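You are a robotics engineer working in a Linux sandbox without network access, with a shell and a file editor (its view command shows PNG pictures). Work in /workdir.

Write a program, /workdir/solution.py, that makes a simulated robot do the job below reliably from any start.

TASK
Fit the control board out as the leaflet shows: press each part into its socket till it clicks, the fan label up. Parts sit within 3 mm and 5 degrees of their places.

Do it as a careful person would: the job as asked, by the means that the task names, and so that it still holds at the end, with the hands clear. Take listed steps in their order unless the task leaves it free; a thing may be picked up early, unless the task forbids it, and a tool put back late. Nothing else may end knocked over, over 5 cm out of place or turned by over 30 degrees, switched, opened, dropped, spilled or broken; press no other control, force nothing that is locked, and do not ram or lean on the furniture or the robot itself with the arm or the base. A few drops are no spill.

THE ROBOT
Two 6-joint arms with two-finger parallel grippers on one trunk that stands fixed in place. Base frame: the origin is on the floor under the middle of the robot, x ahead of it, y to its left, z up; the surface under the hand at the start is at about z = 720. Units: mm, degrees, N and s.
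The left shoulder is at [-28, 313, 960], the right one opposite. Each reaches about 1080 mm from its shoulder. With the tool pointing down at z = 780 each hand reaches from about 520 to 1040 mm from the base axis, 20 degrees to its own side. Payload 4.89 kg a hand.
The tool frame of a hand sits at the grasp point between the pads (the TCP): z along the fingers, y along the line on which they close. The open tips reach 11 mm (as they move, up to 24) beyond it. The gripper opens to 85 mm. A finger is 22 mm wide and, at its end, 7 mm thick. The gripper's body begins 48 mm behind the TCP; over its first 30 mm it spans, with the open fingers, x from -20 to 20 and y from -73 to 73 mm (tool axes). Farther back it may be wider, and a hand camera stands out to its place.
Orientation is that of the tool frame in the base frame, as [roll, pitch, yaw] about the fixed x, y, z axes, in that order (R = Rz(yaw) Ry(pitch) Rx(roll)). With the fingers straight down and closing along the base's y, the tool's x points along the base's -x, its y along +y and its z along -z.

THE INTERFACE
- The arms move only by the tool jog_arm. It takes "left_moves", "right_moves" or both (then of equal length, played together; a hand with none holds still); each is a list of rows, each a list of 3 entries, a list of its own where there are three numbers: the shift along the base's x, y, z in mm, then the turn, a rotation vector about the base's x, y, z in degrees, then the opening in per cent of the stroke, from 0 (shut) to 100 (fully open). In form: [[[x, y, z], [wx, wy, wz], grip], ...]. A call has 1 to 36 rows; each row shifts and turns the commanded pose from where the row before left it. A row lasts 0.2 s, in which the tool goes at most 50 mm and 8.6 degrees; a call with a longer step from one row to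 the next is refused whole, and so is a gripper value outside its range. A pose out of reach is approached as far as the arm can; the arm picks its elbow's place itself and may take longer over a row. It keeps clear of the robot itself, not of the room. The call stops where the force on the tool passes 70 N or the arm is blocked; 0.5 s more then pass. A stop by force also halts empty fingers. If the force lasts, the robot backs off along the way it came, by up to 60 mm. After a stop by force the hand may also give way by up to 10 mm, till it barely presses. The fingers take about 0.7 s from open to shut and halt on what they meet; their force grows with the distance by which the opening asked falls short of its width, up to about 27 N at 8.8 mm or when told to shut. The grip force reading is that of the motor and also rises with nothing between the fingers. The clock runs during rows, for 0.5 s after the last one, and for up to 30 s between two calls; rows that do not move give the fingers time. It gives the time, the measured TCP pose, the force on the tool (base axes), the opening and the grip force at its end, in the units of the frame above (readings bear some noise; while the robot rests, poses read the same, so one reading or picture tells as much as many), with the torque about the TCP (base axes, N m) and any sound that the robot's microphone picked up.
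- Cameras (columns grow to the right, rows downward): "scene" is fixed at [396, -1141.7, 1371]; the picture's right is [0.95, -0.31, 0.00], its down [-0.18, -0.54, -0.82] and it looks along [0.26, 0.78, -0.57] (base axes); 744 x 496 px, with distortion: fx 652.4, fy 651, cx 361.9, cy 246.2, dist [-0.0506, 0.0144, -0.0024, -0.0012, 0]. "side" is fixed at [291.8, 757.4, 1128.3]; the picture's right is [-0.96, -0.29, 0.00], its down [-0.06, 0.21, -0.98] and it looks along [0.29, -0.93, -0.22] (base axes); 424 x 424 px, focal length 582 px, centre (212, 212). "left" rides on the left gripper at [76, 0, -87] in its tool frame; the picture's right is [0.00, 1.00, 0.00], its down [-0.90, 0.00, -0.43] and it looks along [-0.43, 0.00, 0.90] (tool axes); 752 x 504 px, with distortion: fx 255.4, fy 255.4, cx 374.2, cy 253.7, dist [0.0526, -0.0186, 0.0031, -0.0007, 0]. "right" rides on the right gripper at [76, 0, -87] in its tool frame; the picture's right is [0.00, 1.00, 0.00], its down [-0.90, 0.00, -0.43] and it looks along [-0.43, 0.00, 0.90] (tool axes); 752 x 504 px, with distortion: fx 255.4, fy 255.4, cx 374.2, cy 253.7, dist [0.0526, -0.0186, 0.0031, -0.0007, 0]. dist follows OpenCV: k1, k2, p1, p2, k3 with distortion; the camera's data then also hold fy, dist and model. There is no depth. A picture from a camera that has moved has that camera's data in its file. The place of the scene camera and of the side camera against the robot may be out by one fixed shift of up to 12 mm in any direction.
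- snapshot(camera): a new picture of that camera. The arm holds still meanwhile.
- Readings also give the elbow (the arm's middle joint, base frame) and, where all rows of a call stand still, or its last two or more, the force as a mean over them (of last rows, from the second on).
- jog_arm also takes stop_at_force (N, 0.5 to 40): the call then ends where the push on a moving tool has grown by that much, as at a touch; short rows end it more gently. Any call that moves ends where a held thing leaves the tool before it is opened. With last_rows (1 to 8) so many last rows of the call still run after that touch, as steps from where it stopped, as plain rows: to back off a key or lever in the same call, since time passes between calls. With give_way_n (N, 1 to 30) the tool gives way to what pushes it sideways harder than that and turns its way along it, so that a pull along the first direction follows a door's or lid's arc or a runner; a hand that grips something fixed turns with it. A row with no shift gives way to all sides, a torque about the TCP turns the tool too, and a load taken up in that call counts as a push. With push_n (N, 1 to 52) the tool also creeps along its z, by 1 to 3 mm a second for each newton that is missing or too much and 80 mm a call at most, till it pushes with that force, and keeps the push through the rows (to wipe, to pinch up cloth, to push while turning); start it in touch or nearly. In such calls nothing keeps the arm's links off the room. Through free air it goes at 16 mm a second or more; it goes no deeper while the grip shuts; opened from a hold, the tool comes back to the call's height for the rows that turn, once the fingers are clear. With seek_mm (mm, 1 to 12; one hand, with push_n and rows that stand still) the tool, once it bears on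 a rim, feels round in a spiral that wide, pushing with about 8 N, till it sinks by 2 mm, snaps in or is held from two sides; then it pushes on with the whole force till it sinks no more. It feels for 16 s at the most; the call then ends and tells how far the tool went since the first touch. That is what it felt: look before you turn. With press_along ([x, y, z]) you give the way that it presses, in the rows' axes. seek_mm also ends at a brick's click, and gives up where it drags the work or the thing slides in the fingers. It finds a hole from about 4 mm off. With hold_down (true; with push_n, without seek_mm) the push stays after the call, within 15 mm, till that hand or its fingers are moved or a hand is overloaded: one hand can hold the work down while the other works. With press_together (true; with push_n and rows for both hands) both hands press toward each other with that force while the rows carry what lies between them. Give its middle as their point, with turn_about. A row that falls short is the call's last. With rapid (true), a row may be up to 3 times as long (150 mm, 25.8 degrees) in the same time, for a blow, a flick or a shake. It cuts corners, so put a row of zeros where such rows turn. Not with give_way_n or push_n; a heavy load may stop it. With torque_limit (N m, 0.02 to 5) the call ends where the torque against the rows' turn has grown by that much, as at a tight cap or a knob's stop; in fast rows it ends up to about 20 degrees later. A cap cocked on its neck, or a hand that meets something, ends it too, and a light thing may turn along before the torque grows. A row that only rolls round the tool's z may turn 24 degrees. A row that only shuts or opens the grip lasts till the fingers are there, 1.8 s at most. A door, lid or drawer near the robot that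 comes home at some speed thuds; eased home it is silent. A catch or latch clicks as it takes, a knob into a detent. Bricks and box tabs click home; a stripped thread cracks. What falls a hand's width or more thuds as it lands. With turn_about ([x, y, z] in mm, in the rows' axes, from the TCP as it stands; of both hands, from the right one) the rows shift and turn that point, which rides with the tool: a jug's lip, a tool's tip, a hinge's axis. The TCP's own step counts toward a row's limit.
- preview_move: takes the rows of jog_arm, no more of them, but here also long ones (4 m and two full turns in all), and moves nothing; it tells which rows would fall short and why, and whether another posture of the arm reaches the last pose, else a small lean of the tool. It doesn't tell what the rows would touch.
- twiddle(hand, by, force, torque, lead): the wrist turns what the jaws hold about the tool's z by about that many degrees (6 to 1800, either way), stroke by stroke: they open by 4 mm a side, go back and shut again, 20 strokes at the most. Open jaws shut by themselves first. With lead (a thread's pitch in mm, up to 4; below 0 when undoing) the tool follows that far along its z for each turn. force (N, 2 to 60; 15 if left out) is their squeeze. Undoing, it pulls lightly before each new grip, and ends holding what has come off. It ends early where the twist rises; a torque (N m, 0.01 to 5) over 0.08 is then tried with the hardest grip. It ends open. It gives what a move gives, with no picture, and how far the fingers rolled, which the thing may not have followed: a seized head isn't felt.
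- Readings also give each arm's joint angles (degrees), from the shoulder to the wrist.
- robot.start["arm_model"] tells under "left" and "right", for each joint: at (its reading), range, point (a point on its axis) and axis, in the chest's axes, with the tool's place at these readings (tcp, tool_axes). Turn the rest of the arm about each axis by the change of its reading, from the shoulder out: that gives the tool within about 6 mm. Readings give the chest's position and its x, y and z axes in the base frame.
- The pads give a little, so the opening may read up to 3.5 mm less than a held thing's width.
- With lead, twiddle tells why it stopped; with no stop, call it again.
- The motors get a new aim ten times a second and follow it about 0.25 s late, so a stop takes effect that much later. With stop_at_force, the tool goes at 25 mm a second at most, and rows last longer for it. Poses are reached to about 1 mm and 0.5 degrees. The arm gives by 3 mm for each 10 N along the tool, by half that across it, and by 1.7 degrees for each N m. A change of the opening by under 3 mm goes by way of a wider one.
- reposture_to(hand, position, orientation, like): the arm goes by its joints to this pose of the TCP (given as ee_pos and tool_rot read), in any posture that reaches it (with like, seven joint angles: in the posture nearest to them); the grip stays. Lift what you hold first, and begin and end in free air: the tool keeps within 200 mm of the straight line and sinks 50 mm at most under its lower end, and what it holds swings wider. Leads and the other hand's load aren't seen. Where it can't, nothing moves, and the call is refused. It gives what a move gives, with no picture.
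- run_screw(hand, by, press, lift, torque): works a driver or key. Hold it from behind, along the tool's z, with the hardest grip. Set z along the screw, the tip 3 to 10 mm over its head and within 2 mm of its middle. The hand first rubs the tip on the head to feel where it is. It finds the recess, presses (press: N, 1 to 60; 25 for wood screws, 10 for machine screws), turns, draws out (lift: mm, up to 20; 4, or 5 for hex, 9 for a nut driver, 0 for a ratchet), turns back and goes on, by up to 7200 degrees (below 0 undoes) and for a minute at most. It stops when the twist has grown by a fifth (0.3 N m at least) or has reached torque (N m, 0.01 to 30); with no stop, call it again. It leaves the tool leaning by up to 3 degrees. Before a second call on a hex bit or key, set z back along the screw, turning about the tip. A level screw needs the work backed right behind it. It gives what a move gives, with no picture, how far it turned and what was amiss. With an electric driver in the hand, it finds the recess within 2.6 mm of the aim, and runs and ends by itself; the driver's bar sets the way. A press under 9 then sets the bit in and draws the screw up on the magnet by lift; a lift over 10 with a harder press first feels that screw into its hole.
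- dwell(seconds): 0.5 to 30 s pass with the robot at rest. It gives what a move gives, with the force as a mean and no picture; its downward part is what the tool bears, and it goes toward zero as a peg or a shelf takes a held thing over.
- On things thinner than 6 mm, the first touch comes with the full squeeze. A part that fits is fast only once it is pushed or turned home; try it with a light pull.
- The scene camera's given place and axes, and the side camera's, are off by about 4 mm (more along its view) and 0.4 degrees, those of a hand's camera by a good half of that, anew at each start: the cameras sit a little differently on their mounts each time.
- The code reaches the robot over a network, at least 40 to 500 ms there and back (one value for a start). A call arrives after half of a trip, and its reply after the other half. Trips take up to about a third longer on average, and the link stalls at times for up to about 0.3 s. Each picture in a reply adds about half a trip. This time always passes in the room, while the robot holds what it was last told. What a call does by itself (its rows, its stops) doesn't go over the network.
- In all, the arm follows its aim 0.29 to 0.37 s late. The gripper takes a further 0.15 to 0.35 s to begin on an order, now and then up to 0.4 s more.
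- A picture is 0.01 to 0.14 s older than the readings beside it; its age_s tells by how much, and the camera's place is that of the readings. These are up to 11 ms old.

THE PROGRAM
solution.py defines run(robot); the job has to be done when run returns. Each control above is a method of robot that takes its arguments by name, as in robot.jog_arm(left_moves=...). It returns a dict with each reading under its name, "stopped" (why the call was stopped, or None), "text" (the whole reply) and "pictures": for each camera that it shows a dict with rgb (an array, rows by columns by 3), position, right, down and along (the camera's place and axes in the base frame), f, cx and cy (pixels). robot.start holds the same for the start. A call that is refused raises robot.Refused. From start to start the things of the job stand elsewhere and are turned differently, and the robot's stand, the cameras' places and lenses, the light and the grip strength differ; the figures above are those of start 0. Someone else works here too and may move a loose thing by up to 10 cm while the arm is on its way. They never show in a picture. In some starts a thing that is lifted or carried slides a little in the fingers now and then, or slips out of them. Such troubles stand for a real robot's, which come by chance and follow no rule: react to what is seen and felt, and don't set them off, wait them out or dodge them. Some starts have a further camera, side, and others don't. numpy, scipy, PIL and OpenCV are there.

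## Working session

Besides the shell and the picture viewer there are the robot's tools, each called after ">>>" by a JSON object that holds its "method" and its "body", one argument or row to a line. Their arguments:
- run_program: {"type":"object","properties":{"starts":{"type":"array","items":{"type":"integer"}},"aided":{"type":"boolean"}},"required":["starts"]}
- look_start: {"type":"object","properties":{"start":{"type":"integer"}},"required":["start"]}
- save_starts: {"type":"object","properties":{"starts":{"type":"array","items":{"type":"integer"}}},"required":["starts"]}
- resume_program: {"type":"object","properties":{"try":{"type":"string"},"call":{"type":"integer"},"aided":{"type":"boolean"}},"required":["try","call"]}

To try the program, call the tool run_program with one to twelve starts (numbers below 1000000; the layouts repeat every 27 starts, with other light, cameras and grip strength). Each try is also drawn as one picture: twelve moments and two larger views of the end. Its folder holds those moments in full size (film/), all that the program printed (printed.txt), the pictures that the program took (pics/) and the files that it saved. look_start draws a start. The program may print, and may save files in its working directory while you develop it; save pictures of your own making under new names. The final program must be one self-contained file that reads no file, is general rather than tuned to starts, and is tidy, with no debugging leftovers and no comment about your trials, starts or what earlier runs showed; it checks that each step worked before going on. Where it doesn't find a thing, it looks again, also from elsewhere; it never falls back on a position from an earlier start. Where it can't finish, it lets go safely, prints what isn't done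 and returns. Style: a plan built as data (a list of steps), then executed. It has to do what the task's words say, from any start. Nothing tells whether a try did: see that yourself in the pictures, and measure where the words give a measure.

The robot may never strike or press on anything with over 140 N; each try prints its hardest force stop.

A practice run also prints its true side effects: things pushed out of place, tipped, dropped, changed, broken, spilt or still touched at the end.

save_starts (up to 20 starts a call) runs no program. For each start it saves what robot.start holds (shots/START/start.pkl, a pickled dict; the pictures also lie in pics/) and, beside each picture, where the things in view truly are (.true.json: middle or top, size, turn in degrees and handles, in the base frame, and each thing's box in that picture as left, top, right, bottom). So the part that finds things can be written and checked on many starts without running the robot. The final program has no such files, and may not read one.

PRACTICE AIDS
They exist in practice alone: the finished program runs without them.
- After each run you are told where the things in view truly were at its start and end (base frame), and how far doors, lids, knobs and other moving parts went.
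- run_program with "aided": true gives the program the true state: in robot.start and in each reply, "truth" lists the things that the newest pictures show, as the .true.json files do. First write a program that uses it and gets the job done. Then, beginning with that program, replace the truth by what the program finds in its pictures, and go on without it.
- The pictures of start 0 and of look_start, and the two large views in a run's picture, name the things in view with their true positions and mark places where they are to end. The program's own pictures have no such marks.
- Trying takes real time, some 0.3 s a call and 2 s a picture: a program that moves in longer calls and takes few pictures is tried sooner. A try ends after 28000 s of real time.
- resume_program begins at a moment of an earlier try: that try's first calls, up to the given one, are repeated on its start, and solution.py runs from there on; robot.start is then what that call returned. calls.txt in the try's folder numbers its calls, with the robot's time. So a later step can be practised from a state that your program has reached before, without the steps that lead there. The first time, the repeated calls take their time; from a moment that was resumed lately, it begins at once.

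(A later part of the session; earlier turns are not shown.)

```bash
cd /workdir/dev; wc -l src/*.py; cat src/10_base.py src/15_shape.py src/20_data.py
```

```text
  107 src/10_base.py
  125 src/15_shape.py
   99 src/20_data.py
  154 src/30_hand.py
   96 src/40_view.py
  104 src/50_board.py
  110 src/60_match.py
  115 src/65_find.py
   72 src/70_grip.py
  143 src/80_bench.py
 1125 total
"""Fit out the control board: find each part with the hand camera and press it into its socket.

Lengths are in mm, angles in degrees, forces in N. A pose is a 4 x 4 matrix. The board's frame
lies in the middle of its top face, x along its lettering and y toward the leaflet. A part's
frame lies in the middle of its foot, x along its lettering and z up as it sits in its socket.
"""
from dataclasses import dataclass
from functools import cached_property, lru_cache
from itertools import product

import cv2
import numpy as np
from scipy.optimize import least_squares
from scipy.spatial.transform import Rotation

TABLE = 720.0
BOARD_TOP = TABLE + 12.0
X, Y, Z = np.eye(3)


class Setback(Exception):
    """Something did not go as planned, and another try may mend it."""


class Failed(Exception):
    """A step that cannot be done."""


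# ------------------------------------------------------------------ geometry

def turn(vector):
    return Rotation.from_rotvec(vector, degrees=True).as_matrix()


def turn_vector(matrix):
    return Rotation.from_matrix(matrix[:3, :3]).as_rotvec(degrees=True)


def pose(position=(0, 0, 0), axes=np.eye(3)):
    matrix = np.eye(4)
    matrix[:3, :3], matrix[:3, 3] = axes, position
    return matrix


def upright(x, y, z, yaw=0.0):
    return pose((x, y, z), turn(yaw * Z))


def shifted(matrix, shift):
    return pose(matrix[:3, 3] + shift, matrix[:3, :3])


def transform(matrix, points):
    return np.asarray(points, float) @ matrix[:3, :3].T + matrix[:3, 3]


def inverse(matrix):
    return np.linalg.inv(matrix)


def unit(vectors):
    return vectors / (np.linalg.norm(vectors, axis=-1, keepdims=True) + 1e-9)


def wrap(angle):
    return (angle + 180) % 360 - 180


def bearing(vector):
    return np.degrees(np.arctan2(vector[1], vector[0]))


def angle_between(a, b):
    return np.degrees(np.arccos(np.clip(unit(a) @ unit(b), -1, 1)))


def swing(a, b):
    """The shortest turn, as a vector, that takes direction a to direction b."""
    return unit(np.cross(a, b)) * angle_between(a, b)


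def distance(a, b):
    return np.linalg.norm(a[:3, 3] - b[:3, 3])


def steps(low, high, pitch):
    return np.linspace(low, high, int(np.ceil((high - low) / pitch)) + 1)


def box_points(low, high, pitch):
    """Points on the surface of a box."""
    points = np.array(list(product(*(steps(a, b, pitch) for a, b in zip(low, high)))))
    return points[np.any(np.isclose(points, low) | np.isclose(points, high), axis=1)]


def box(low, high, frame=np.eye(4)):
    """A box between two corners in a frame, as the pose of its middle and its half sizes."""
    return frame @ pose(np.add(low, high) / 2), np.subtract(high, low) / 2


def gaps(points, boxes):
    """How far each point is from the nearest box; below zero inside."""
    frames, halves = map(np.array, zip(*boxes))
    beyond = np.abs((points - frames[:, None, :3, 3]) @ frames[:, :3, :3]) - halves[:, None]
    return (np.linalg.norm(np.maximum(beyond, 0), axis=-1) + np.minimum(beyond.max(-1), 0)).min(0)


# ------------------------------------------------------------------ shapes

@dataclass
class Solid:
    """An upright convex prism of one colour."""
    outline: np.ndarray
    low: float
    high: float
    colour: str

    @cached_property
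    def sides(self):
        runs = np.roll(self.outline, -1, 0) - self.outline
        return np.c_[unit(runs[:, ::-1] * (1, -1)), np.zeros(len(runs))]

    @cached_property
    def planes(self):
        offsets = (self.sides[:, :2] * self.outline).sum(1)
        return np.r_[self.sides, [Z, -Z]], np.r_[offsets, self.high, -self.low]

    @cached_property
    def corners(self):
        return np.array([(x, y, z) for z in (self.low, self.high) for x, y in self.outline])

    def holds(self, points):
        normals, offsets = self.planes
        return (points @ normals.T < offsets).all(-1)

    def blocks(self, points, directions):
        """For each direction and point: does the ray from the point meet this solid?"""
        normals, offsets = self.planes
        speed = (directions @ normals.T + 1e-6)[:, None].astype(np.float32)
        times = (offsets - points @ normals.T).astype(np.float32) / speed
        enter = np.where(speed < 0, times, 0).max(-1)
        return np.maximum(enter, 0) < np.where(speed > 0, times, np.inf).min(-1)

    def faces(self, pitch):
        """Points spread over the surface, each with its normal and its share of the area."""
        def cells(low, high):
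            borders = steps(low, high, pitch)
            return (borders[1:] + borders[:-1]) / 2, borders[1] - borders[0]

        (xs, wide), (ys, deep) = (cells(*span) for span in zip(self.outline.min(0), self.outline.max(0)))
        for x, y in product(xs, ys):
            if self.holds(np.array([x, y, (self.low + self.high) / 2])):
                yield (x, y, self.high), Z, wide * deep
                yield (x, y, self.low), -Z, wide * deep
        zs, tall = cells(self.low, self.high)
        for a, b, side in zip(self.outline, np.roll(self.outline, -1, 0), self.sides):
            runs, long = cells(0, np.linalg.norm(b - a))
            for run, z in product(runs, zs if tall > 0.5 else []):
                yield (*(a + run * unit(b - a)), z), side, long * tall

    def edges(self, pitch):
        """Points along the edges, each with the normals of its two faces and its share of the length."""
        def line(a, b, one, other):
            count = int(np.ceil(np.linalg.norm(b - a) / pitch))
            for share in (np.arange(count) + 0.5) / count:
                yield a + share * (b - a), one, other, np.linalg.norm(b - a) / count

        lower, upper = np.split(self.corners, 2)
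        for k, side in enumerate(self.sides):
            following = (k + 1) % len(self.sides)
            yield from line(upper[k], upper[following], Z, side)
            if self.high - self.low > 0.5:
                yield from line(lower[k], lower[following], -Z, side)
                yield from line(lower[k], upper[k], self.sides[k - 1], side)


def block(xs, ys, zs, colour):
    """A box; a single number in place of a span stands for that width about the middle."""
    (left, right), (front, back) = (np.multiply(s, (-0.5, 0.5)) if np.isscalar(s) else s for s in (xs, ys))
    return Solid(np.array([(left, front), (right, front), (right, back), (left, back)], float), *zs, colour)


def drum(radius, zs, colour, middle=(0, 0)):
    angles = np.linspace(0, 2 * np.pi, 24 if radius > 5 else 8, endpoint=False)
    return Solid(middle + radius * np.c_[np.cos(angles), np.sin(angles)], *zs, colour)


def spread(count):
    """Directions spread evenly over the sphere."""
    height, angle = np.linspace(1, -1, 2 * count + 1)[1::2], 2.39996 * np.arange(count)
    return np.c_[np.sqrt(1 - height ** 2)[:, None] * np.c_[np.cos(angle), np.sin(angle)], height]


SIGHT_LINES = spread(500)


class Shape:
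    """Sample points on the faces and edges of some solids, and from where each can be seen."""

    def __init__(self, solids):
        faces = [(*face, solid.colour) for solid in solids for face in solid.faces(3.5)]
        edges = [edge for solid in solids for edge in solid.edges(3.0)]
        faces = [f for f in faces if not any(s.holds(f[0] + 0.05 * f[1]) for s in solids)]
        edges = [e for e in edges if not any(s.holds(e[0] + 0.05 * (e[1] + e[2])) for s in solids)]
        self.points, self.normals, self.areas, self.colours = map(np.array, zip(*faces))
        self.edges, self.one, self.other, self.lengths = map(np.array, zip(*edges))
        self.tangents = unit(np.cross(self.one, self.other))
        self.sharp = (self.one * self.other).sum(1) < 0.5
        self.corners = np.concatenate([solid.corners for solid in solids])
        self.middle = (self.corners.min(0) + self.corners.max(0)) / 2
        self.radius = np.linalg.norm(self.corners - self.middle, axis=1).max()
        lifted = np.r_[self.points + 0.1 * self.normals, self.edges + 0.1 * (self.one + self.other)]
        hidden = np.any([solid.blocks(lifted, SIGHT_LINES) for solid in solids], 0)
        self.face_seen, self.edge_seen = np.split(~hidden, [len(self.points)], 1)

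    def weights(self, eyes):
        """How much each face point and each edge point shows from eyes given in the shape's frame."""
        toward = unit(eyes - self.middle)
        nearest = (toward @ SIGHT_LINES.T).argmax(1)

        def facing(normals, points):
            heights = eyes @ normals.T - (normals * points).sum(1)
            return heights / np.linalg.norm(eyes - self.middle, axis=1)[:, None]

        faces = np.maximum(facing(self.normals, self.points), 0) * self.areas * self.face_seen[nearest]
        one, other = facing(self.one, self.edges), facing(self.other, self.edges)
        border = (one > 0) != (other > 0)
        crease = (np.minimum(one, other) > 0) & self.sharp
        shortening = np.sqrt(np.maximum(1 - (toward @ self.tangents.T) ** 2, 0))
        return faces, (border + 0.4 * crease) * self.lengths * shortening * self.edge_seen[nearest]


# ------------------------------------------------------------------ the parts and the board

@dataclass(eq=False)
class Kind:
    """One kind of part."""
    name: str
    solids: list
    colour: str
    marks: tuple = ()
    fold: int = 1
    lying: float = 0.0
    pins: tuple = ()
    jaws: tuple = (0, 90, 180, 270)

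    @cached_property
    def corners(self):
        feet = [(x * length / 2, y, 0) for length, y in self.pins for x in (-1, 1)]
        return np.array([*self.shape.corners, *feet])

    @cached_property
    def shape(self):
        return Shape(self.solids)

    @cached_property
    def grips(self):
        return list(find_grips(self))

    @property
    def round(self):
        return len(self.solids[0].outline) > 4


PLATE = (8.2, 9.6)
CONTROLLER = Kind("controller", [block(50, 26, PLATE, "blue"), block((-11.5, 14.5), 20, (9.6, 19), "grey"),
                                 block((-25.5, -13.5), 12, (9.6, 18), "grey"),
                                 block((16.5, 22.5), 8, (9.6, 12), "black")], "blue", pins=[(40, -10.2), (30, 10.2)])
DRIVER = Kind("motor driver", [block(24, 22, PLATE, "red"), block(20, 13, (9.6, 12.5), "red"),
                               *[block((x - 0.7, x + 0.7), 13, (12.5, 23), "red") for x in np.linspace(-9.3, 9.3, 6)],
                               drum(1.7, (9.6, 11), "grey", (-8.5, -8.5))], "red",
              marks=[("", (-10.2, -6.8), (-10.2, -6.8), 11)], pins=[(21, -7.6), (13, 7.6)])
RELAY = Kind("relay", [block(24, 19, (8.4, 25), "blue")], "blue",
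             marks=[("12 V", (-6, 6), (1.2, 5.6), 25), ("10 A", (-6, 6), (-5.3, -0.9), 25)],
             pins=[(17, -6), (10, 6)])
PLUG = Kind("terminal plug", [block(22, 16, (7.5, 22), "green"), block(19.5, 10, (0, 7.5), "green")], "green", fold=2)
FUSE = Kind("fuse", [block(28.5, 9, (8, 28), "yellow"), block((-12, -3.5), 1.2, (0, 8), "grey"),
                     block((3.5, 12), 1.2, (0, 8), "grey")], "yellow", fold=2, lying=90)
DISPLAY = Kind("display", [block(44, 30, PLATE, "blue"), block(42, 24, (9.6, 19), "black")], "black",
               marks=[("J1 J2 J3", (-14.5, 14.5), (0.7, 5.2), 19)], pins=[(31, -11), (15, 11)])
RADIO = Kind("radio", [block(24, 20, PLATE, "purple"), block(18, 16, (9.6, 19), "purple")], "purple",
             marks=[("RF", (-5, 5), (-2.8, 3), 19)], pins=[(18, -6), (10, 6)])
BUZZER = Kind("buzzer", [drum(11, (8.2, 21), "black"), drum(1.7, (21, 21.1), "grey")], "black", fold=2,
              pins=[(11, -5.2), (11, 5.2)], jaws=np.arange(11.25, 360, 22.5))
KNOB = Kind("knob", [drum(9.8, (0, 16.9), "grey"), drum(9.4, (16.9, 17), "white"),
                     drum(3.2, (-0.1, 0), "black")], "white", fold=12, jaws=np.arange(0, 360, 30))
FAN = Kind("fan", [block(50, 50, (0, 14), "black"), drum(8, (14, 14.1), "white")], "black", fold=4)

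BOARD_MIDDLE, BOARD_HALF = np.array([-6.0, 0.0]), np.array([125.0, 80.0])
OUTLINES = [(-104, 56, 25.6, 20.9), (-62, 56, 25.6, 20.9), (-10, 54, 27.8, 17.8), (30, 54, 27.8, 17.8),
            (70, 54, 27.8, 17.8), (-84, 4, 45.8, 28.9), (-10, 6, 28.1, 24.3), (30, 6, 28.1, 24.3),
            (70, 6, 28.1, 24.3), (104, 8, 20.3, 19.0), (-94, -48, 38.2, 30.9), (-2, -50, 25.6, 20.8),
            (44, -50, 31.8, 8.9), (90, -50, 31.8, 8.9)]


POSTS = [(30 + x, 6 + y) for x, y in product((-20, 20), repeat=2)]
SLOT_TOP, SHAFT_TOP, POST_TOP = 8.0, 19.0, 39.0

# The board with all that stands on it, and the things round it, as boxes in the board's frame.
BOARD_BOXES = [box((-137, -86, -12), (125, 86, -8)), box((-131, -80, -8), (119, 80, 0)),
               box((-50, -56, 0), (-38, -44, 7)), box((-47, -53, 0), (-41, -47, SHAFT_TOP)),
               *[box((x - 2.5, y - 2.5, 0), (x + 2.5, y + 2.5, POST_TOP)) for x, y in POSTS],
               *[box((x - w / 2, y - d / 2, 0), (x + w / 2, y + d / 2, SLOT_TOP)) for x, y, w, d in OUTLINES]]
LEAFLET_SLOPE = pose((0, 149, -12), turn(-30 * X))
NEIGHBOURS = [box((-212, 60, -12), (-162, 123, 0)), box((-447, -88, -12), (-354, 4, 13)),
              box((-400, -147, -12), (-370, -115, 13)), box((-372, 60, -12), (-346, 95, 8)),
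              box((-700, 35, -12), (-402, 150, 120)), box((-700, -220, -12), (-470, 35, 120)),
              box((-218, 0, 0), (207, 200, 320), LEAFLET_SLOPE), box((-820, 0, 0), (-388, 200, 320), LEAFLET_SLOPE)]


@dataclass
class Step:
    """One part to fit: where its foot ends up on the board, and how high the way in begins."""
    socket: str
    kind: Kind
    place: tuple
    entry: float = SLOT_TOP


PLAN = [Step("MCU", CONTROLLER, (-84, 4, 1.5)),
        Step("J1", DRIVER, (-10, 6, 1.5)), Step("J2", DRIVER, (30, 6, 1.5)), Step("J3", DRIVER, (70, 6, 1.5)),
        Step("K1", RELAY, (-104, 56, 1.2)), Step("K2", RELAY, (-62, 56, 1.2)),
        Step("M1", PLUG, (-10, 54, 0.3)), Step("M2", PLUG, (30, 54, 0.3)), Step("M3", PLUG, (70, 54, 0.3)),
        Step("F1", FUSE, (44, -50, 0.5)), Step("F2", FUSE, (90, -50, 0.5)),
        Step("LCD", DISPLAY, (-94, -48, 1.0)),
        Step("RF", RADIO, (-2, -50, 1.0)),
        Step("BZ", BUZZER, (104, 8, 1.5)),
        Step("the shaft", KNOB, (-44, -50, 7.5), SHAFT_TOP),
        Step("the posts", FAN, (30, 6, 30), POST_TOP)]
```

```bash
cd /workdir/dev; cat src/30_hand.py src/40_view.py
```

```text
# ------------------------------------------------------------------ the hand and the arm

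STROKE = 85.0
DOWN = np.diag([-1.0, 1.0, -1.0])
SHOULDER = np.array([60.0, -420.0, 960.0])
WRIST_LENGTH, WRIST_LINK, WRIST_OFFSET, ARM_LENGTH = 242.0, 100.0, 133.0, 808.0


def tool_axes(yaw, tilt=0.0):
    """The tool pointing down, or tilted toward the bearing yaw, with its camera trailing."""
    return turn(yaw * Z) @ turn(-tilt * Y) @ DOWN


def tip_reach(opening):
    """How far the finger tips stand out beyond the tool's centre."""
    return min(24.0, np.sqrt(57.15 ** 2 - (opening / 2 - 4.9) ** 2) - 32.0)


def finger_boxes(opening):
    half, tip = opening / 2, tip_reach(opening)
    finger = [((-11, half, tip - 37), (11, half + 7.5, tip)),
              ((-8, half + 7, tip - 37), (8, half + 12.5, tip - 9)),
              ((-17, half - 1, tip - 70), (17, half + 35, tip - 37))]
    mirrored = [((a[0], -b[1], a[2]), (b[0], -a[1], b[2])) for a, b in finger]
    return finger + mirrored + [((-20, -73, -80), (20, 73, -48))]


@lru_cache(maxsize=None)
def hand_points(opening):
    """Points on the hand in the tool's frame, and the room that each needs round it."""
    pieces = [(*corners, pitch, room) for corners, (pitch, room)
              in zip(finger_boxes(opening), [(5.5, 0), (6, 0), (10, 3)] * 2 + [(13, 5)])]
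    pieces += [((62, -17, -125), (98, 17, -83), 12, 5), ((-58, -25, -135), (-30, 25, -82), 14, 5)]
    points = [box_points(low, high, pitch) for low, high, pitch, _ in pieces]
    rooms = [np.full(len(p), piece[3]) for p, piece in zip(points, pieces)]
    column = np.outer(steps(-WRIST_LENGTH, -115, 20), Z)
    return np.concatenate(points + [column]), np.concatenate(rooms + [np.full(len(column), 50)])


def arm_posture(tool):
    """The shoulder's pan, the wrist's roll and the places of the two wrist joints."""
    wrist = transform(tool, (0, 0, -WRIST_LENGTH))
    out = wrist - SHOULDER
    pan = bearing(out) - np.degrees(np.arcsin(min(1, WRIST_OFFSET / np.hypot(*out[:2]))))
    across = turn(pan * Z) @ Y
    link = unit(np.cross(tool[:3, 2], across))
    roll = np.degrees(np.arctan2(link @ tool[:3, 1], -link @ tool[:3, 0]))
    return pan, roll, wrist, wrist - WRIST_LINK * link - WRIST_OFFSET * across


def reachable(tool):
    pan, roll, wrist, forearm = arm_posture(tool)
    return (np.hypot(*(wrist - SHOULDER)[:2]) > 260 and abs(roll) < 165
            and 260 < np.linalg.norm(forearm - SHOULDER) < ARM_LENGTH)


def height_over_table(tool, opening):
    points, rooms = hand_points(round(opening))
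    return (points @ tool[2, :3] - rooms).min() + tool[2, 3] - TABLE


def clearance(tool, opening, boxes):
    """The least gap between the hand or the wrist and the table or the boxes; -1 out of reach."""
    if not reachable(tool):
        return -1.0
    points, rooms = hand_points(round(opening))
    joints = np.linspace(*arm_posture(tool)[2:], 4)
    points, rooms = np.r_[transform(tool, points), joints], np.r_[rooms, np.full(4, 85)]
    near = [(frame, half) for frame, half in boxes
            if np.linalg.norm(frame[:3, 3] - tool[:3, 3]) < 170 + 1.5 * np.linalg.norm(half)]
    free = np.minimum(gaps(points, near), points[:, 2] - TABLE) if near else points[:, 2] - TABLE
    return (free - rooms).min()


def tilt_of(tool):
    return angle_between(tool[:3, 2], -Z)


def backed(tool, length):
    return tool @ pose(-length * Z)


def lean_and_yaw(tool):
    """A tool's orientation as a lean from straight down and a yaw within the wrist's range."""
    lean = swing(-Z, tool[:3, 2])
    yaw = bearing((turn(-lean) @ tool[:3, :3] @ DOWN)[:, 0])
    pan, roll = arm_posture(tool)[:2]
    return np.r_[lean, pan - roll + wrap(yaw - pan + roll)]


def way(start, end, pace):
    """The poses of a straight move that eases in and out."""
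    a, b = lean_and_yaw(start), lean_and_yaw(end)
    length = max(distance(start, end) / pace, np.linalg.norm(b - a) / 7, 1e-3)
    count = int(np.ceil(length)) + (2 if length > 1 else 0)
    weights = np.minimum(np.minimum(np.arange(1, count + 1), np.arange(count, 0, -1)) / 2.5, 1)
    poses = []
    for share in np.cumsum(weights) / weights.sum():
        angles = a + share * (b - a)
        poses.append(pose(start[:3, 3] + share * (end - start)[:3, 3],
                          turn(angles[:3]) @ tool_axes(angles[3])))
    return poses


class Arm:
    """One arm: its newest readings and its moves."""

    def __init__(self, robot, side):
        self.robot, self.side, self.reading, self.opening = robot, side, robot.start, STROKE

    @property
    def tool(self):
        angles = self.reading[self.side + "_tool_rot"]
        return pose(self.reading[self.side + "_ee_pos"],
                    Rotation.from_euler("xyz", angles, degrees=True).as_matrix())

    @property
    def width(self):
        return self.reading[self.side + "_grip_width"]

    def follow(self, poses, rest=1, **options):
        """Go through the poses, one a row. Tells whether the move ran to its end."""
        grip = float(np.clip(100 * self.opening / STROKE, 0, 100))
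        poses = [self.tool] + poses
        rows = [[(b - a)[:3, 3].tolist(), turn_vector(b @ inverse(a)).tolist(), grip]
                for a, b in zip(poses, poses[1:])] + [[[0, 0, 0], [0, 0, 0], grip]] * rest
        for first in range(0, len(rows), 36):
            moves = {self.side + "_moves": rows[first:first + 36]}
            self.reading = self.robot.jog_arm(**moves, **options)
            if self.reading["stopped"]:
                return False
        return True

    def move(self, *goals, pace=45.0, rest=1, **options):
        starts = (self.tool,) + goals
        poses = [p for a, b in zip(starts, goals) for p in way(a, b, pace)]
        return self.follow(poses, rest, **options)

    def settle(self, goal, tolerance=0.4):
        """Work off what a move has left over."""
        for _ in range(6):
            off = (goal - self.tool)[:3, 3]
            if (np.hypot(*off[:2]) < tolerance and abs(off[2]) < 1.5
                    and np.linalg.norm(turn_vector(goal @ inverse(self.tool))) < 0.5):
                break
            if not self.move(goal, rest=0):
                return False
        return True

    def set_opening(self, opening):
        self.opening = opening
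        self.follow([], rest=3)


# ------------------------------------------------------------------ pictures

HUES = {"red": (0, 12, 0.6), "purple": (63, 14, 0.45), "blue": (120, 9, 0.42),
        "green": (215, 6, 0.5), "yellow": (281, 9, 0.7)}
COLOURS = [*HUES, "black", "grey", "white"]


def ramp(values, zero, one):
    return np.clip((values - zero) / (one - zero), 0, 1)


def sample(image, pixels):
    """An image's values between its pixels."""
    flat = np.asarray(pixels, np.float32).reshape(-1, 2)
    padded = np.zeros((-(-len(flat) // 1024) * 1024, 2), np.float32)
    padded[:len(flat)] = flat
    values = cv2.remap(image, padded.reshape(-1, 1024, 2), None, cv2.INTER_LINEAR)
    return values.reshape((-1,) + image.shape[2:])[:len(flat)].reshape(pixels.shape[:-1] + image.shape[2:])


class View:
    """A picture of the hand camera, with the hand as it stood."""

    def __init__(self, picture, tool, opening, mount, grey):
        self.rgb, self.tool, self.opening, self.grey = picture["rgb"], tool, opening, grey
        left, _, right = np.linalg.svd([picture["right"], picture["down"], picture["along"]])
        self.given = pose(picture["position"], (left @ right).T)
        self.focal = np.array([picture["f"], picture.get("fy", picture["f"])])
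        self.centre = np.array([picture["cx"], picture["cy"]])
        self.distortion = np.array(picture.get("dist", np.zeros(5)), float)
        self.contrasts = {}
        self.remount(mount)

    def remount(self, mount):
        """Correct the camera's given place by a shift and a turn in its own axes."""
        self.camera = self.given @ pose(mount[:3], turn(mount[3:]))
        self.eye = self.camera[:3, 3]

    def project(self, points):
        local = (points - self.eye) @ self.camera[:3, :3]
        x, y = (np.clip(local[..., k] / np.maximum(local[..., 2], 1), -1.7, 1.7) for k in (0, 1))
        k1, k2, p1, p2, k3 = self.distortion
        r2 = np.minimum(x * x + y * y, 3.4)
        gain = 1 + r2 * (k1 + r2 * (k2 + r2 * k3))
        return self.centre + self.focal * np.stack([x * gain + 2 * p1 * x * y + p2 * (r2 + 2 * x * x),
                                                    y * gain + 2 * p2 * x * y + p1 * (r2 + 2 * y * y)], -1)

    def scale(self, point):
        """Pixels per mm at a point."""
        return self.focal[0] / max((point - self.eye) @ self.camera[:3, 2], 1)

    def rectify(self, image, frame, half, pitch):
        """The image as laid onto the xy plane of a frame, and the points that its pixels show."""
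        xs, ys = (np.arange(-h, h + pitch / 2, pitch) for h in half)
        points = transform(frame, np.stack(np.meshgrid(xs, ys, [0]), -1)[:, :, 0])
        return sample(image, self.project(points)), points

    @cached_property
    def free(self):
        """1 where the picture shows the room, 0 where the hand is in the way."""
        mask = np.zeros(self.rgb.shape[:2], np.uint8)
        mask[3:-3, 3:-3] = 1
        for low, high in finger_boxes(self.opening):
            outline = self.project(transform(self.tool, box_points(low, high, 25)))
            cv2.fillConvexPoly(mask, cv2.convexHull(outline.round().astype(np.int32)), 0)
        return cv2.erode(mask, np.ones((3, 3), np.uint8)).astype(np.float32)

    @cached_property
    def colour(self):
        """The picture as shares of the table's grey, which takes out the colour cast."""
        return (cv2.GaussianBlur(self.rgb.astype(np.float32), (0, 0), 0.5) + 4) / np.float32(self.grey)

    @cached_property
    def likeness(self):
        """For each name in COLOURS, how well each pixel fits it, from 0 to 1."""
        red, green, blue = np.moveaxis(np.log(self.colour), -1, 0)
        light = np.maximum(np.maximum(red, green), blue)
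        strength, hue = np.hypot(red - green, blue - green), np.degrees(np.arctan2(blue - green, red - green))
        around = np.log((cv2.medianBlur(self.rgb.max(-1), 61) + 4.0) / max(self.grey))
        maps = {name: ramp(strength, 0.3 * full, full) * ramp(np.abs(wrap(hue - middle)), 2.5 * width, width)
                for name, (middle, width, full) in HUES.items()}
        maps["black"] = ramp(light, -0.45, -0.85) * ramp(strength, 0.5, 0.25)
        maps["grey"] = ramp(light, -1.0, -0.6) * ramp(strength, 0.25, 0.1)
        maps["white"] = ramp(light - around, 0.02, 0.15) * ramp(strength, 0.16, 0.09)
        return np.array([maps[name] for name in COLOURS], np.float32)

    def contrast(self, blur):
        """The products xx, xy and yy of the picture's slopes, as means over its colours."""
        if blur not in self.contrasts:
            image = np.log(self.colour + 0.08)
            dx, dy = (cv2.Scharr(image, -1, k, 1 - k, scale=1 / 32) for k in (1, 0))
            products = np.stack([(dx * dx).mean(-1), (dx * dy).mean(-1), (dy * dy).mean(-1)], -1)
            self.contrasts[blur] = cv2.GaussianBlur(products, (0, 0), blur) if blur else products
        return self.contrasts[blur]
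```

```bash
cd /workdir/dev; cat src/50_board.py src/60_match.py src/65_find.py
```

```text
# ------------------------------------------------------------------ finding the board

def outline_points():
    """Points on the white outlines printed round the sockets, and the lines' directions."""
    points, directions = [], []
    for x, y, width, depth in OUTLINES:
        for side in (-0.5, 0.5):
            for share in np.linspace(-0.4, 0.4, int(width / 2)):
                points.append((x + share * width, y + side * depth, 0))
                directions.append(X)
            for share in np.linspace(-0.4, 0.4, int(depth / 2)):
                points.append((x + side * width, y + share * depth, 0))
                directions.append(Y)
    return np.array(points), np.array(directions)


OUTLINE_POINTS, OUTLINE_DIRECTIONS = outline_points()


def spot_board(view):
    """The rough pose of the green plate of the board's size, or None."""
    red, green, blue = np.moveaxis(cv2.GaussianBlur(view.rgb, (0, 0), 0.8) + 4.0, -1, 0)
    is_green = ((green > 1.25 * red) & (green > 1.1 * blue)) * view.free
    plan, points = view.rectify(is_green, upright(700, -400, BOARD_TOP), (500, 600), 2)
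    plan = cv2.morphologyEx((plan > 0.5).astype(np.uint8), cv2.MORPH_CLOSE, np.ones((5, 5), np.uint8))
    contours = cv2.findContours(plan, cv2.RETR_EXTERNAL, cv2.CHAIN_APPROX_SIMPLE)[0]
    cv2.drawContours(plan, contours, -1, 1, cv2.FILLED)
    best, board = 0.6, None
    grid = np.stack(np.meshgrid(*[np.arange(-180, 181, 2.0)] * 2), -1)
    for yaw in np.arange(-150, -29, 2.0):
        outside = (np.abs(grid @ turn(yaw * Z)[:2, :2] - BOARD_MIDDLE) - BOARD_HALF).max(-1)
        inner, rim = outside < 0, (outside > 0) & (outside < 16)
        match = cv2.filter2D(plan.astype(np.float32), -1, inner / inner.sum() - 1.5 * rim / rim.sum())
        _, value, _, (column, row) = cv2.minMaxLoc(match)
        if value > best:
            best, board = value, upright(*points[row, column], yaw)
    return board


def table_grey(view, board):
    """The colour of the bare table in front of the mat and beside it."""
    spots = [(x, y, TABLE - BOARD_TOP) for x, y in product(range(-200, 400, 15), range(-300, 150, 15))
             if x > 275 or y < -225]
    pixels = view.project(transform(board, spots))
    return np.median(sample(view.rgb, pixels[sample(view.free, pixels) > 0.99]), 0) + 4


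def find_outlines(view, board, reach):
    """Which outline points show within some pixels of their place, where, and the lines' normals."""
    points = transform(board, OUTLINE_POINTS)
    pixels = view.project(points)
    along = unit(view.project(transform(board, OUTLINE_POINTS + 0.2 * OUTLINE_DIRECTIONS)) - pixels)
    normal = along[:, ::-1] * (1, -1)
    offsets = np.arange(-reach - 2, reach + 2.01, 0.25)
    lines = pixels[:, None] + offsets[:, None] * normal[:, None]
    red = np.ascontiguousarray(view.colour[..., 0])
    profile = np.log(sum(sample(red, lines + k * along[:, None]) for k in (-1, 0, 1)) + 1e-3)
    ridge = profile[:, 8:-8] - np.maximum(profile[:, :-16], profile[:, 16:])
    peak = (2 * profile[:, 8:-8] - profile[:, :-16] - profile[:, 16:] - 9 * (ridge < 0.15)).argmax(1)
    seen = ((ridge[np.arange(len(peak)), peak] > 0.2) & (peak > 0) & (peak < ridge.shape[1] - 1)
            & (sample(view.free, pixels) > 0.99))
    return seen, (pixels + offsets[8:-8][peak, None] * normal)[seen], normal[seen]


def align_outlines(view, board):
    """The pose near a rough one at which most of the outlines lie on thin white lines."""
    red = np.log(view.colour[..., 0])
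    lines = np.clip(cv2.morphologyEx(red, cv2.MORPH_TOPHAT, np.ones((5, 5), np.uint8)), 0, 0.6)
    lines = cv2.GaussianBlur(lines * view.free, (0, 0), 1)
    shifts = np.array(list(product(steps(-12, 12, 1), steps(-12, 12, 1), [0])))
    best, found = -1, board
    for yaw in steps(-4, 4, 0.5):
        turned = board @ upright(0, 0, 0, yaw)
        points = transform(turned, OUTLINE_POINTS[::2]) + shifts[:, None]
        scores = sample(lines, view.project(points)).mean(1)
        if scores.max() > best:
            best, found = scores.max(), shifted(turned, shifts[scores.argmax()])
    return found


def fit_board(views, board, mount):
    """Fit the board's pose and the camera's mount to the outlines in several views.

    Also gives, for each view, the share of the outline points found at their places.
    """
    def apply(x):
        for view in views:
            view.remount(x[3:])
        return board @ upright(x[0], x[1], 0, x[2])

    def misses(x):
        points = transform(apply(x), OUTLINE_POINTS)
        return [((view.project(points[seen]) - pixels) * normal).sum(1)
                for view, (seen, pixels, normal) in zip(views, found)]

    x, prior = np.r_[0, 0, 0, mount], np.repeat([0.02, 0.2, 1.0], 3)
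    found = [find_outlines(view, align_outlines(view, board), 3) for view in views]
    for tolerance, reach in ((1.5, 3), (0.6, 2), (0.3, 2), (0.3, 2)):
        x = least_squares(lambda x: np.concatenate(misses(x) + [prior * x]), x,
                          loss="cauchy", f_scale=tolerance).x
        found = [find_outlines(view, apply(x), reach) for view in views]
    return apply(x), x[3:], [(np.abs(miss) < 0.6).sum() / len(OUTLINE_POINTS) for miss in misses(x)]


# ------------------------------------------------------------------ matching a part to pictures

def draw(weights, count):
    """For each row of weights, so many indices, spread in proportion to the weights."""
    sums = np.cumsum(weights + 1e-9, 1)
    rows = np.arange(len(weights))[:, None]
    picks = np.searchsorted((sums / sums[:, -1:] + rows).ravel(), (np.arange(count) + 0.5) / count + rows)
    return picks - rows * weights.shape[1]


class Probe:
    """The points at which a shape, in each of some poses, is compared with one view."""

    def __init__(self, shape, poses, view, count):
        self.view = view
        eyes = np.einsum("nji,nj->ni", poses[:, :3, :3], view.eye - poses[:, :3, 3])
        faces, edges = shape.weights(eyes)
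        colours = np.array([COLOURS.index(name) for name in shape.colours])
        for colour in set(colours):
            faces[:, colours == colour] /= np.sqrt(faces[:, colours == colour].sum(1, keepdims=True) + 20)
        face, edge = draw(faces, count), draw(edges, count)
        self.points = np.concatenate([shape.points[face], shape.edges[edge]], 1)
        self.colours = colours[face]
        pixels = self.pixels(poses)
        ahead = view.project(place_all(poses, shape.edges[edge] + 0.2 * shape.tangents[edge]))
        self.along = unit(ahead - pixels[:, count:]).astype(np.float32)[:, None]
        self.free = sample(view.free, pixels)[:, None]

    def pixels(self, poses):
        return self.view.project(place_all(poses, self.points)).astype(np.float32)

    def scores(self, pixels, blur):
        """The fit of the colours and of the edges, and the share in view, by pose and shift."""
        view, (on_faces, on_edges) = self.view, np.split(pixels, 2, -2)
        height, width = view.free.shape
        on_faces = on_faces + np.stack([0 * self.colours, height * self.colours], -1)[:, None].astype(np.float32)
        colour = sample(view.likeness.reshape(-1, width), on_faces)
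        xx, xy, yy = np.moveaxis(sample(view.contrast(blur), on_edges), -1, 0)
        dx, dy = np.moveaxis(self.along, -1, 0)
        along = np.maximum(dx * dx * xx + 2 * dx * dy * xy + dy * dy * yy, 0)
        step = np.maximum(np.sqrt(np.maximum(xx + yy - along, 0)) - 1.5 * np.sqrt(along), 0)
        fits = [(value * free).sum(-1) / (free.sum(-1) + 2)
                for value, free in zip((colour, step / (step + 0.05)), np.split(self.free, 2, -1))]
        return *fits, self.free.mean(-1)


def place_all(poses, points):
    return points @ poses[:, :3, :3].transpose(0, 2, 1) + poses[:, None, :3, 3]


def combine(results):
    """One score from several views' results: colours and edges both have to fit."""
    total = sum(share for _, _, share in results) + 0.1
    colour, edges = (sum(result[k] * result[2] for result in results) / total for k in (0, 1))
    return np.sqrt((0.15 + 0.85 * colour) * edges)


def coarse_search(shape, poses, shifts, views, count):
    """The best few of some poses, each at its best shift."""
    middle, scores = transform(poses[0], shape.middle), []
    for batch in np.array_split(poses, 1 + len(poses) * len(shifts) // 8000):
        results = []
        for view in views:
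            probe = Probe(shape, batch, view, 40)
            moves = (view.project(middle + shifts) - view.project(middle)).astype(np.float32)
            results.append(probe.scores(probe.pixels(batch)[:, None] + moves[:, None], 1.2))
        scores.append(combine(results))
    scores, best = np.concatenate(scores), []
    for k in np.argsort(-scores.max(1)):
        if all(np.trace(poses[k, :3, :3] @ other[:3, :3].T) < 2.7 for other in best):
            best.append(shifted(poses[k], shifts[scores[k].argmax()]))
            if len(best) == count:
                break
    return best


def refine(shape, start, views, spreads, rounds=7):
    """Improve a pose by trying ever smaller changes. Gives the pose and its score.

    Each row of spreads is one way in which it may change: a shift and a turn about its middle.
    """
    chance, best = np.random.default_rng(0), start
    for k in range(rounds):
        changes = chance.normal(size=(25 * len(spreads), len(spreads))) @ spreads * 0.62 ** k
        changes = np.r_[changes, -changes]
        probes = [Probe(shape, best[None], view, 100) for view in views]
        tried = changed(best, shape.middle, changes)
        scores = combine([p.scores(p.pixels(tried)[:, None], 1.2 if k < 2 else 0) for p in probes])[:, 0]
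        leaders = np.argsort(-scores)[:len(scores) // 16]
        best = changed(best, shape.middle, changes[leaders].mean(0, keepdims=True))[0]
    return best, score(shape, best, views)


def changed(start, middle, changes):
    turns, pivot = turn(changes[:, 3:]), transform(start, middle)
    poses = np.tile(start, (len(changes), 1, 1))
    poses[:, :3, :3] = turns @ start[:3, :3]
    poses[:, :3, 3] = pivot + turns @ (start[:3, 3] - pivot) + changes[:, :3]
    return poses


def score(shape, where, views):
    probes = [Probe(shape, where[None], view, 100) for view in views]
    return combine([p.scores(p.pixels(where[None])[:, None], 0) for p in probes])[0, 0]


ON_TABLE = np.diag([1.5, 1.5, 0, 0, 0, 5.0])[[0, 1, 5]]
ANY_WAY = np.diag([1.5, 1.5, 1.5, 6.0, 6.0, 6.0])


# ------------------------------------------------------------------ finding parts

def best_views(views, point, count=3):
    """The views that show a point and its surroundings largest and least aslant."""
    def worth(view):
        ring = point + 14 * np.array([X, -X, Y, -Y, 0 * Z])
        sight = view.eye - point
        return sample(view.free, view.project(ring)).mean() ** 3 * sight[2] / (sight @ sight)

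    ranked = sorted(views, key=worth, reverse=True)[:count]
    return [view for view in ranked if worth(view) > 0.35 * worth(ranked[0])]


def colour_spots(kind, views, middle, half, heights):
    """Points where the views agree on a patch of the kind's colour, the clearest first."""
    layers, places = [], []
    for height in heights:
        total = weight = 0
        for view in views:
            level = pose((*middle[:2], height))
            likeness, points = view.rectify(view.likeness[COLOURS.index(kind.colour)], level, half, 2.5)
            sight = view.eye - points
            worth = view.rectify(view.free, level, half, 2.5)[0] * (sight[..., 2] / (sight ** 2).sum(-1)) ** 2
            total, weight = total + worth * likeness, weight + worth
        layers.append(cv2.GaussianBlur(total / (weight + 1e-7), (0, 0), kind.shape.radius / 8))
        places.append(points)
    layers, places = np.array(layers), np.array(places)
    top = cv2.dilate(layers.max(0), np.ones((9, 9), np.uint8))
    peaks = (layers >= top) & (layers > 0.15)
    return places[peaks][np.argsort(-layers[peaks])]


def resting(kind, point, axes):
    """The pose of a part that rests on the table with its middle over a point."""
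    middle = axes @ kind.shape.middle
    return pose((point[0] - middle[0], point[1] - middle[1], TABLE - (kind.corners @ axes[2]).min()), axes)


def match_resting(kind, point, views):
    """The best pose near a point for a part that rests as such parts usually do, and its score."""
    yaws = [0] if kind.round else np.arange(0, 360, 10.0)
    poses = np.array([resting(kind, point, turn(yaw * Z) @ turn(kind.lying * X)) for yaw in yaws])
    shifts = np.array(list(product(steps(-10, 10, 2), steps(-10, 10, 2), [0])))
    starts = coarse_search(kind.shape, poses, shifts, views, 3)
    return max((refine(kind.shape, start, views, ON_TABLE) for start in starts), key=lambda found: found[1])


def match_tumbled(kind, point, views):
    """The best pose near a point for a part that may lie in any way, and its score."""
    spins = [0] if kind.round else np.arange(0, 360 / kind.fold, 18.0)
    axes = [turn(swing(Z, top)) @ turn(spin * Z) for top, spin in product(spread(120), spins)]
    poses = np.array([pose(point - a @ kind.shape.middle, a) for a in axes])
    shifts = np.array(list(product(steps(-6, 6, 3), steps(-6, 6, 3), steps(-6, 6, 4))))
    starts = coarse_search(kind.shape, poses, shifts, views, 10)
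    rough = sorted((refine(kind.shape, s, views, ANY_WAY, 4) for s in starts), key=lambda found: -found[1])
    return max((refine(kind.shape, s, views, ANY_WAY) for s, _ in rough[:3]), key=lambda found: found[1])


def ink(text, xs, ys, points):
    """How much of a mark's ink lies at some points of its face; a mark without text is a dot."""
    canvas = np.zeros((200, 600), np.float32)
    if text:
        cv2.putText(canvas, text, (20, 120), cv2.FONT_HERSHEY_SIMPLEX, 3, 1, 13)
    else:
        cv2.circle(canvas, (100, 100), 30, 1, cv2.FILLED)
    left, top, width, height = cv2.boundingRect(canvas.astype(np.uint8))
    columns = left + width * (points[:, 0] - xs[0]) / (xs[1] - xs[0])
    rows = top + height * (ys[1] - points[:, 1]) / (ys[1] - ys[0])
    return sample(cv2.GaussianBlur(canvas, (0, 0), 6), np.c_[columns, rows])


def mark_evidence(kind, where, views):
    """Above zero where the views show the part's marks as this pose would have them."""
    evidence = 0.0
    for (text, xs, ys, height), view in product(kind.marks, views):
        points = np.array(list(product(steps(xs[0] - 1, xs[1] + 1, 0.4), steps(ys[0] - 1, ys[1] + 1, 0.4), [height])))
        sight = unit(transform(inverse(where), view.eye) - points.mean(0))
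        pixels = view.project(transform(where, points))
        hidden = np.any([solid.blocks(points + 0.1 * Z, sight[None])[0] for solid in kind.solids], 0)
        if hidden.mean() > 0.3 or sample(view.free, pixels).mean() < 0.9:
            continue
        palest, model = np.ascontiguousarray(view.colour.min(-1)), ink(text, xs, ys, points)
        shifts = np.array(list(product((-0.6, 0, 0.6), repeat=2))) * view.scale(where[:3, 3])
        fit = max(np.corrcoef(model, sample(palest, pixels + shift))[0, 1] for shift in shifts)
        evidence += (fit - 0.4) * sight[2] * view.scale(where[:3, 3]) ** 2
    return evidence


def read_marks(kind, where, views):
    """Of a pose and the same turned half round, the one that the marks speak for, and how clearly."""
    if not kind.marks:
        return where, np.inf
    turned = where @ upright(0, 0, 0, 180)
    lead = mark_evidence(kind, where, views) - mark_evidence(kind, turned, views)
    return (where if lead >= 0 else turned), abs(lead)


def pin_yaw(kind, where, views):
    """The pose of a round part turned so that its pins lie on the gold in some low views."""
    pins = np.array([(x, y, z) for length, y in kind.pins for x in np.linspace(-0.5, 0.5, 5) * length
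                     for z in (0.7, 1.5, 2.3, 3.1, 3.9)])
    golds = [np.log(view.colour[..., 0] / view.colour[..., 2]) for view in views]

    def gold_at(yaw):
        turned, total = where @ upright(0, 0, 0, yaw), 0
        for view, gold in zip(views, golds):
            sight = unit(transform(inverse(turned), view.eye) - 2 * Z)
            seen = ~kind.solids[0].blocks(pins, sight[None])[0]
            total += sample(gold, view.project(transform(turned, pins[seen]))).mean()
        return total

    yaws = np.arange(0, 180, 1.0)
    return where @ upright(0, 0, 0, yaws[np.argmax([gold_at(yaw) for yaw in yaws])])
```

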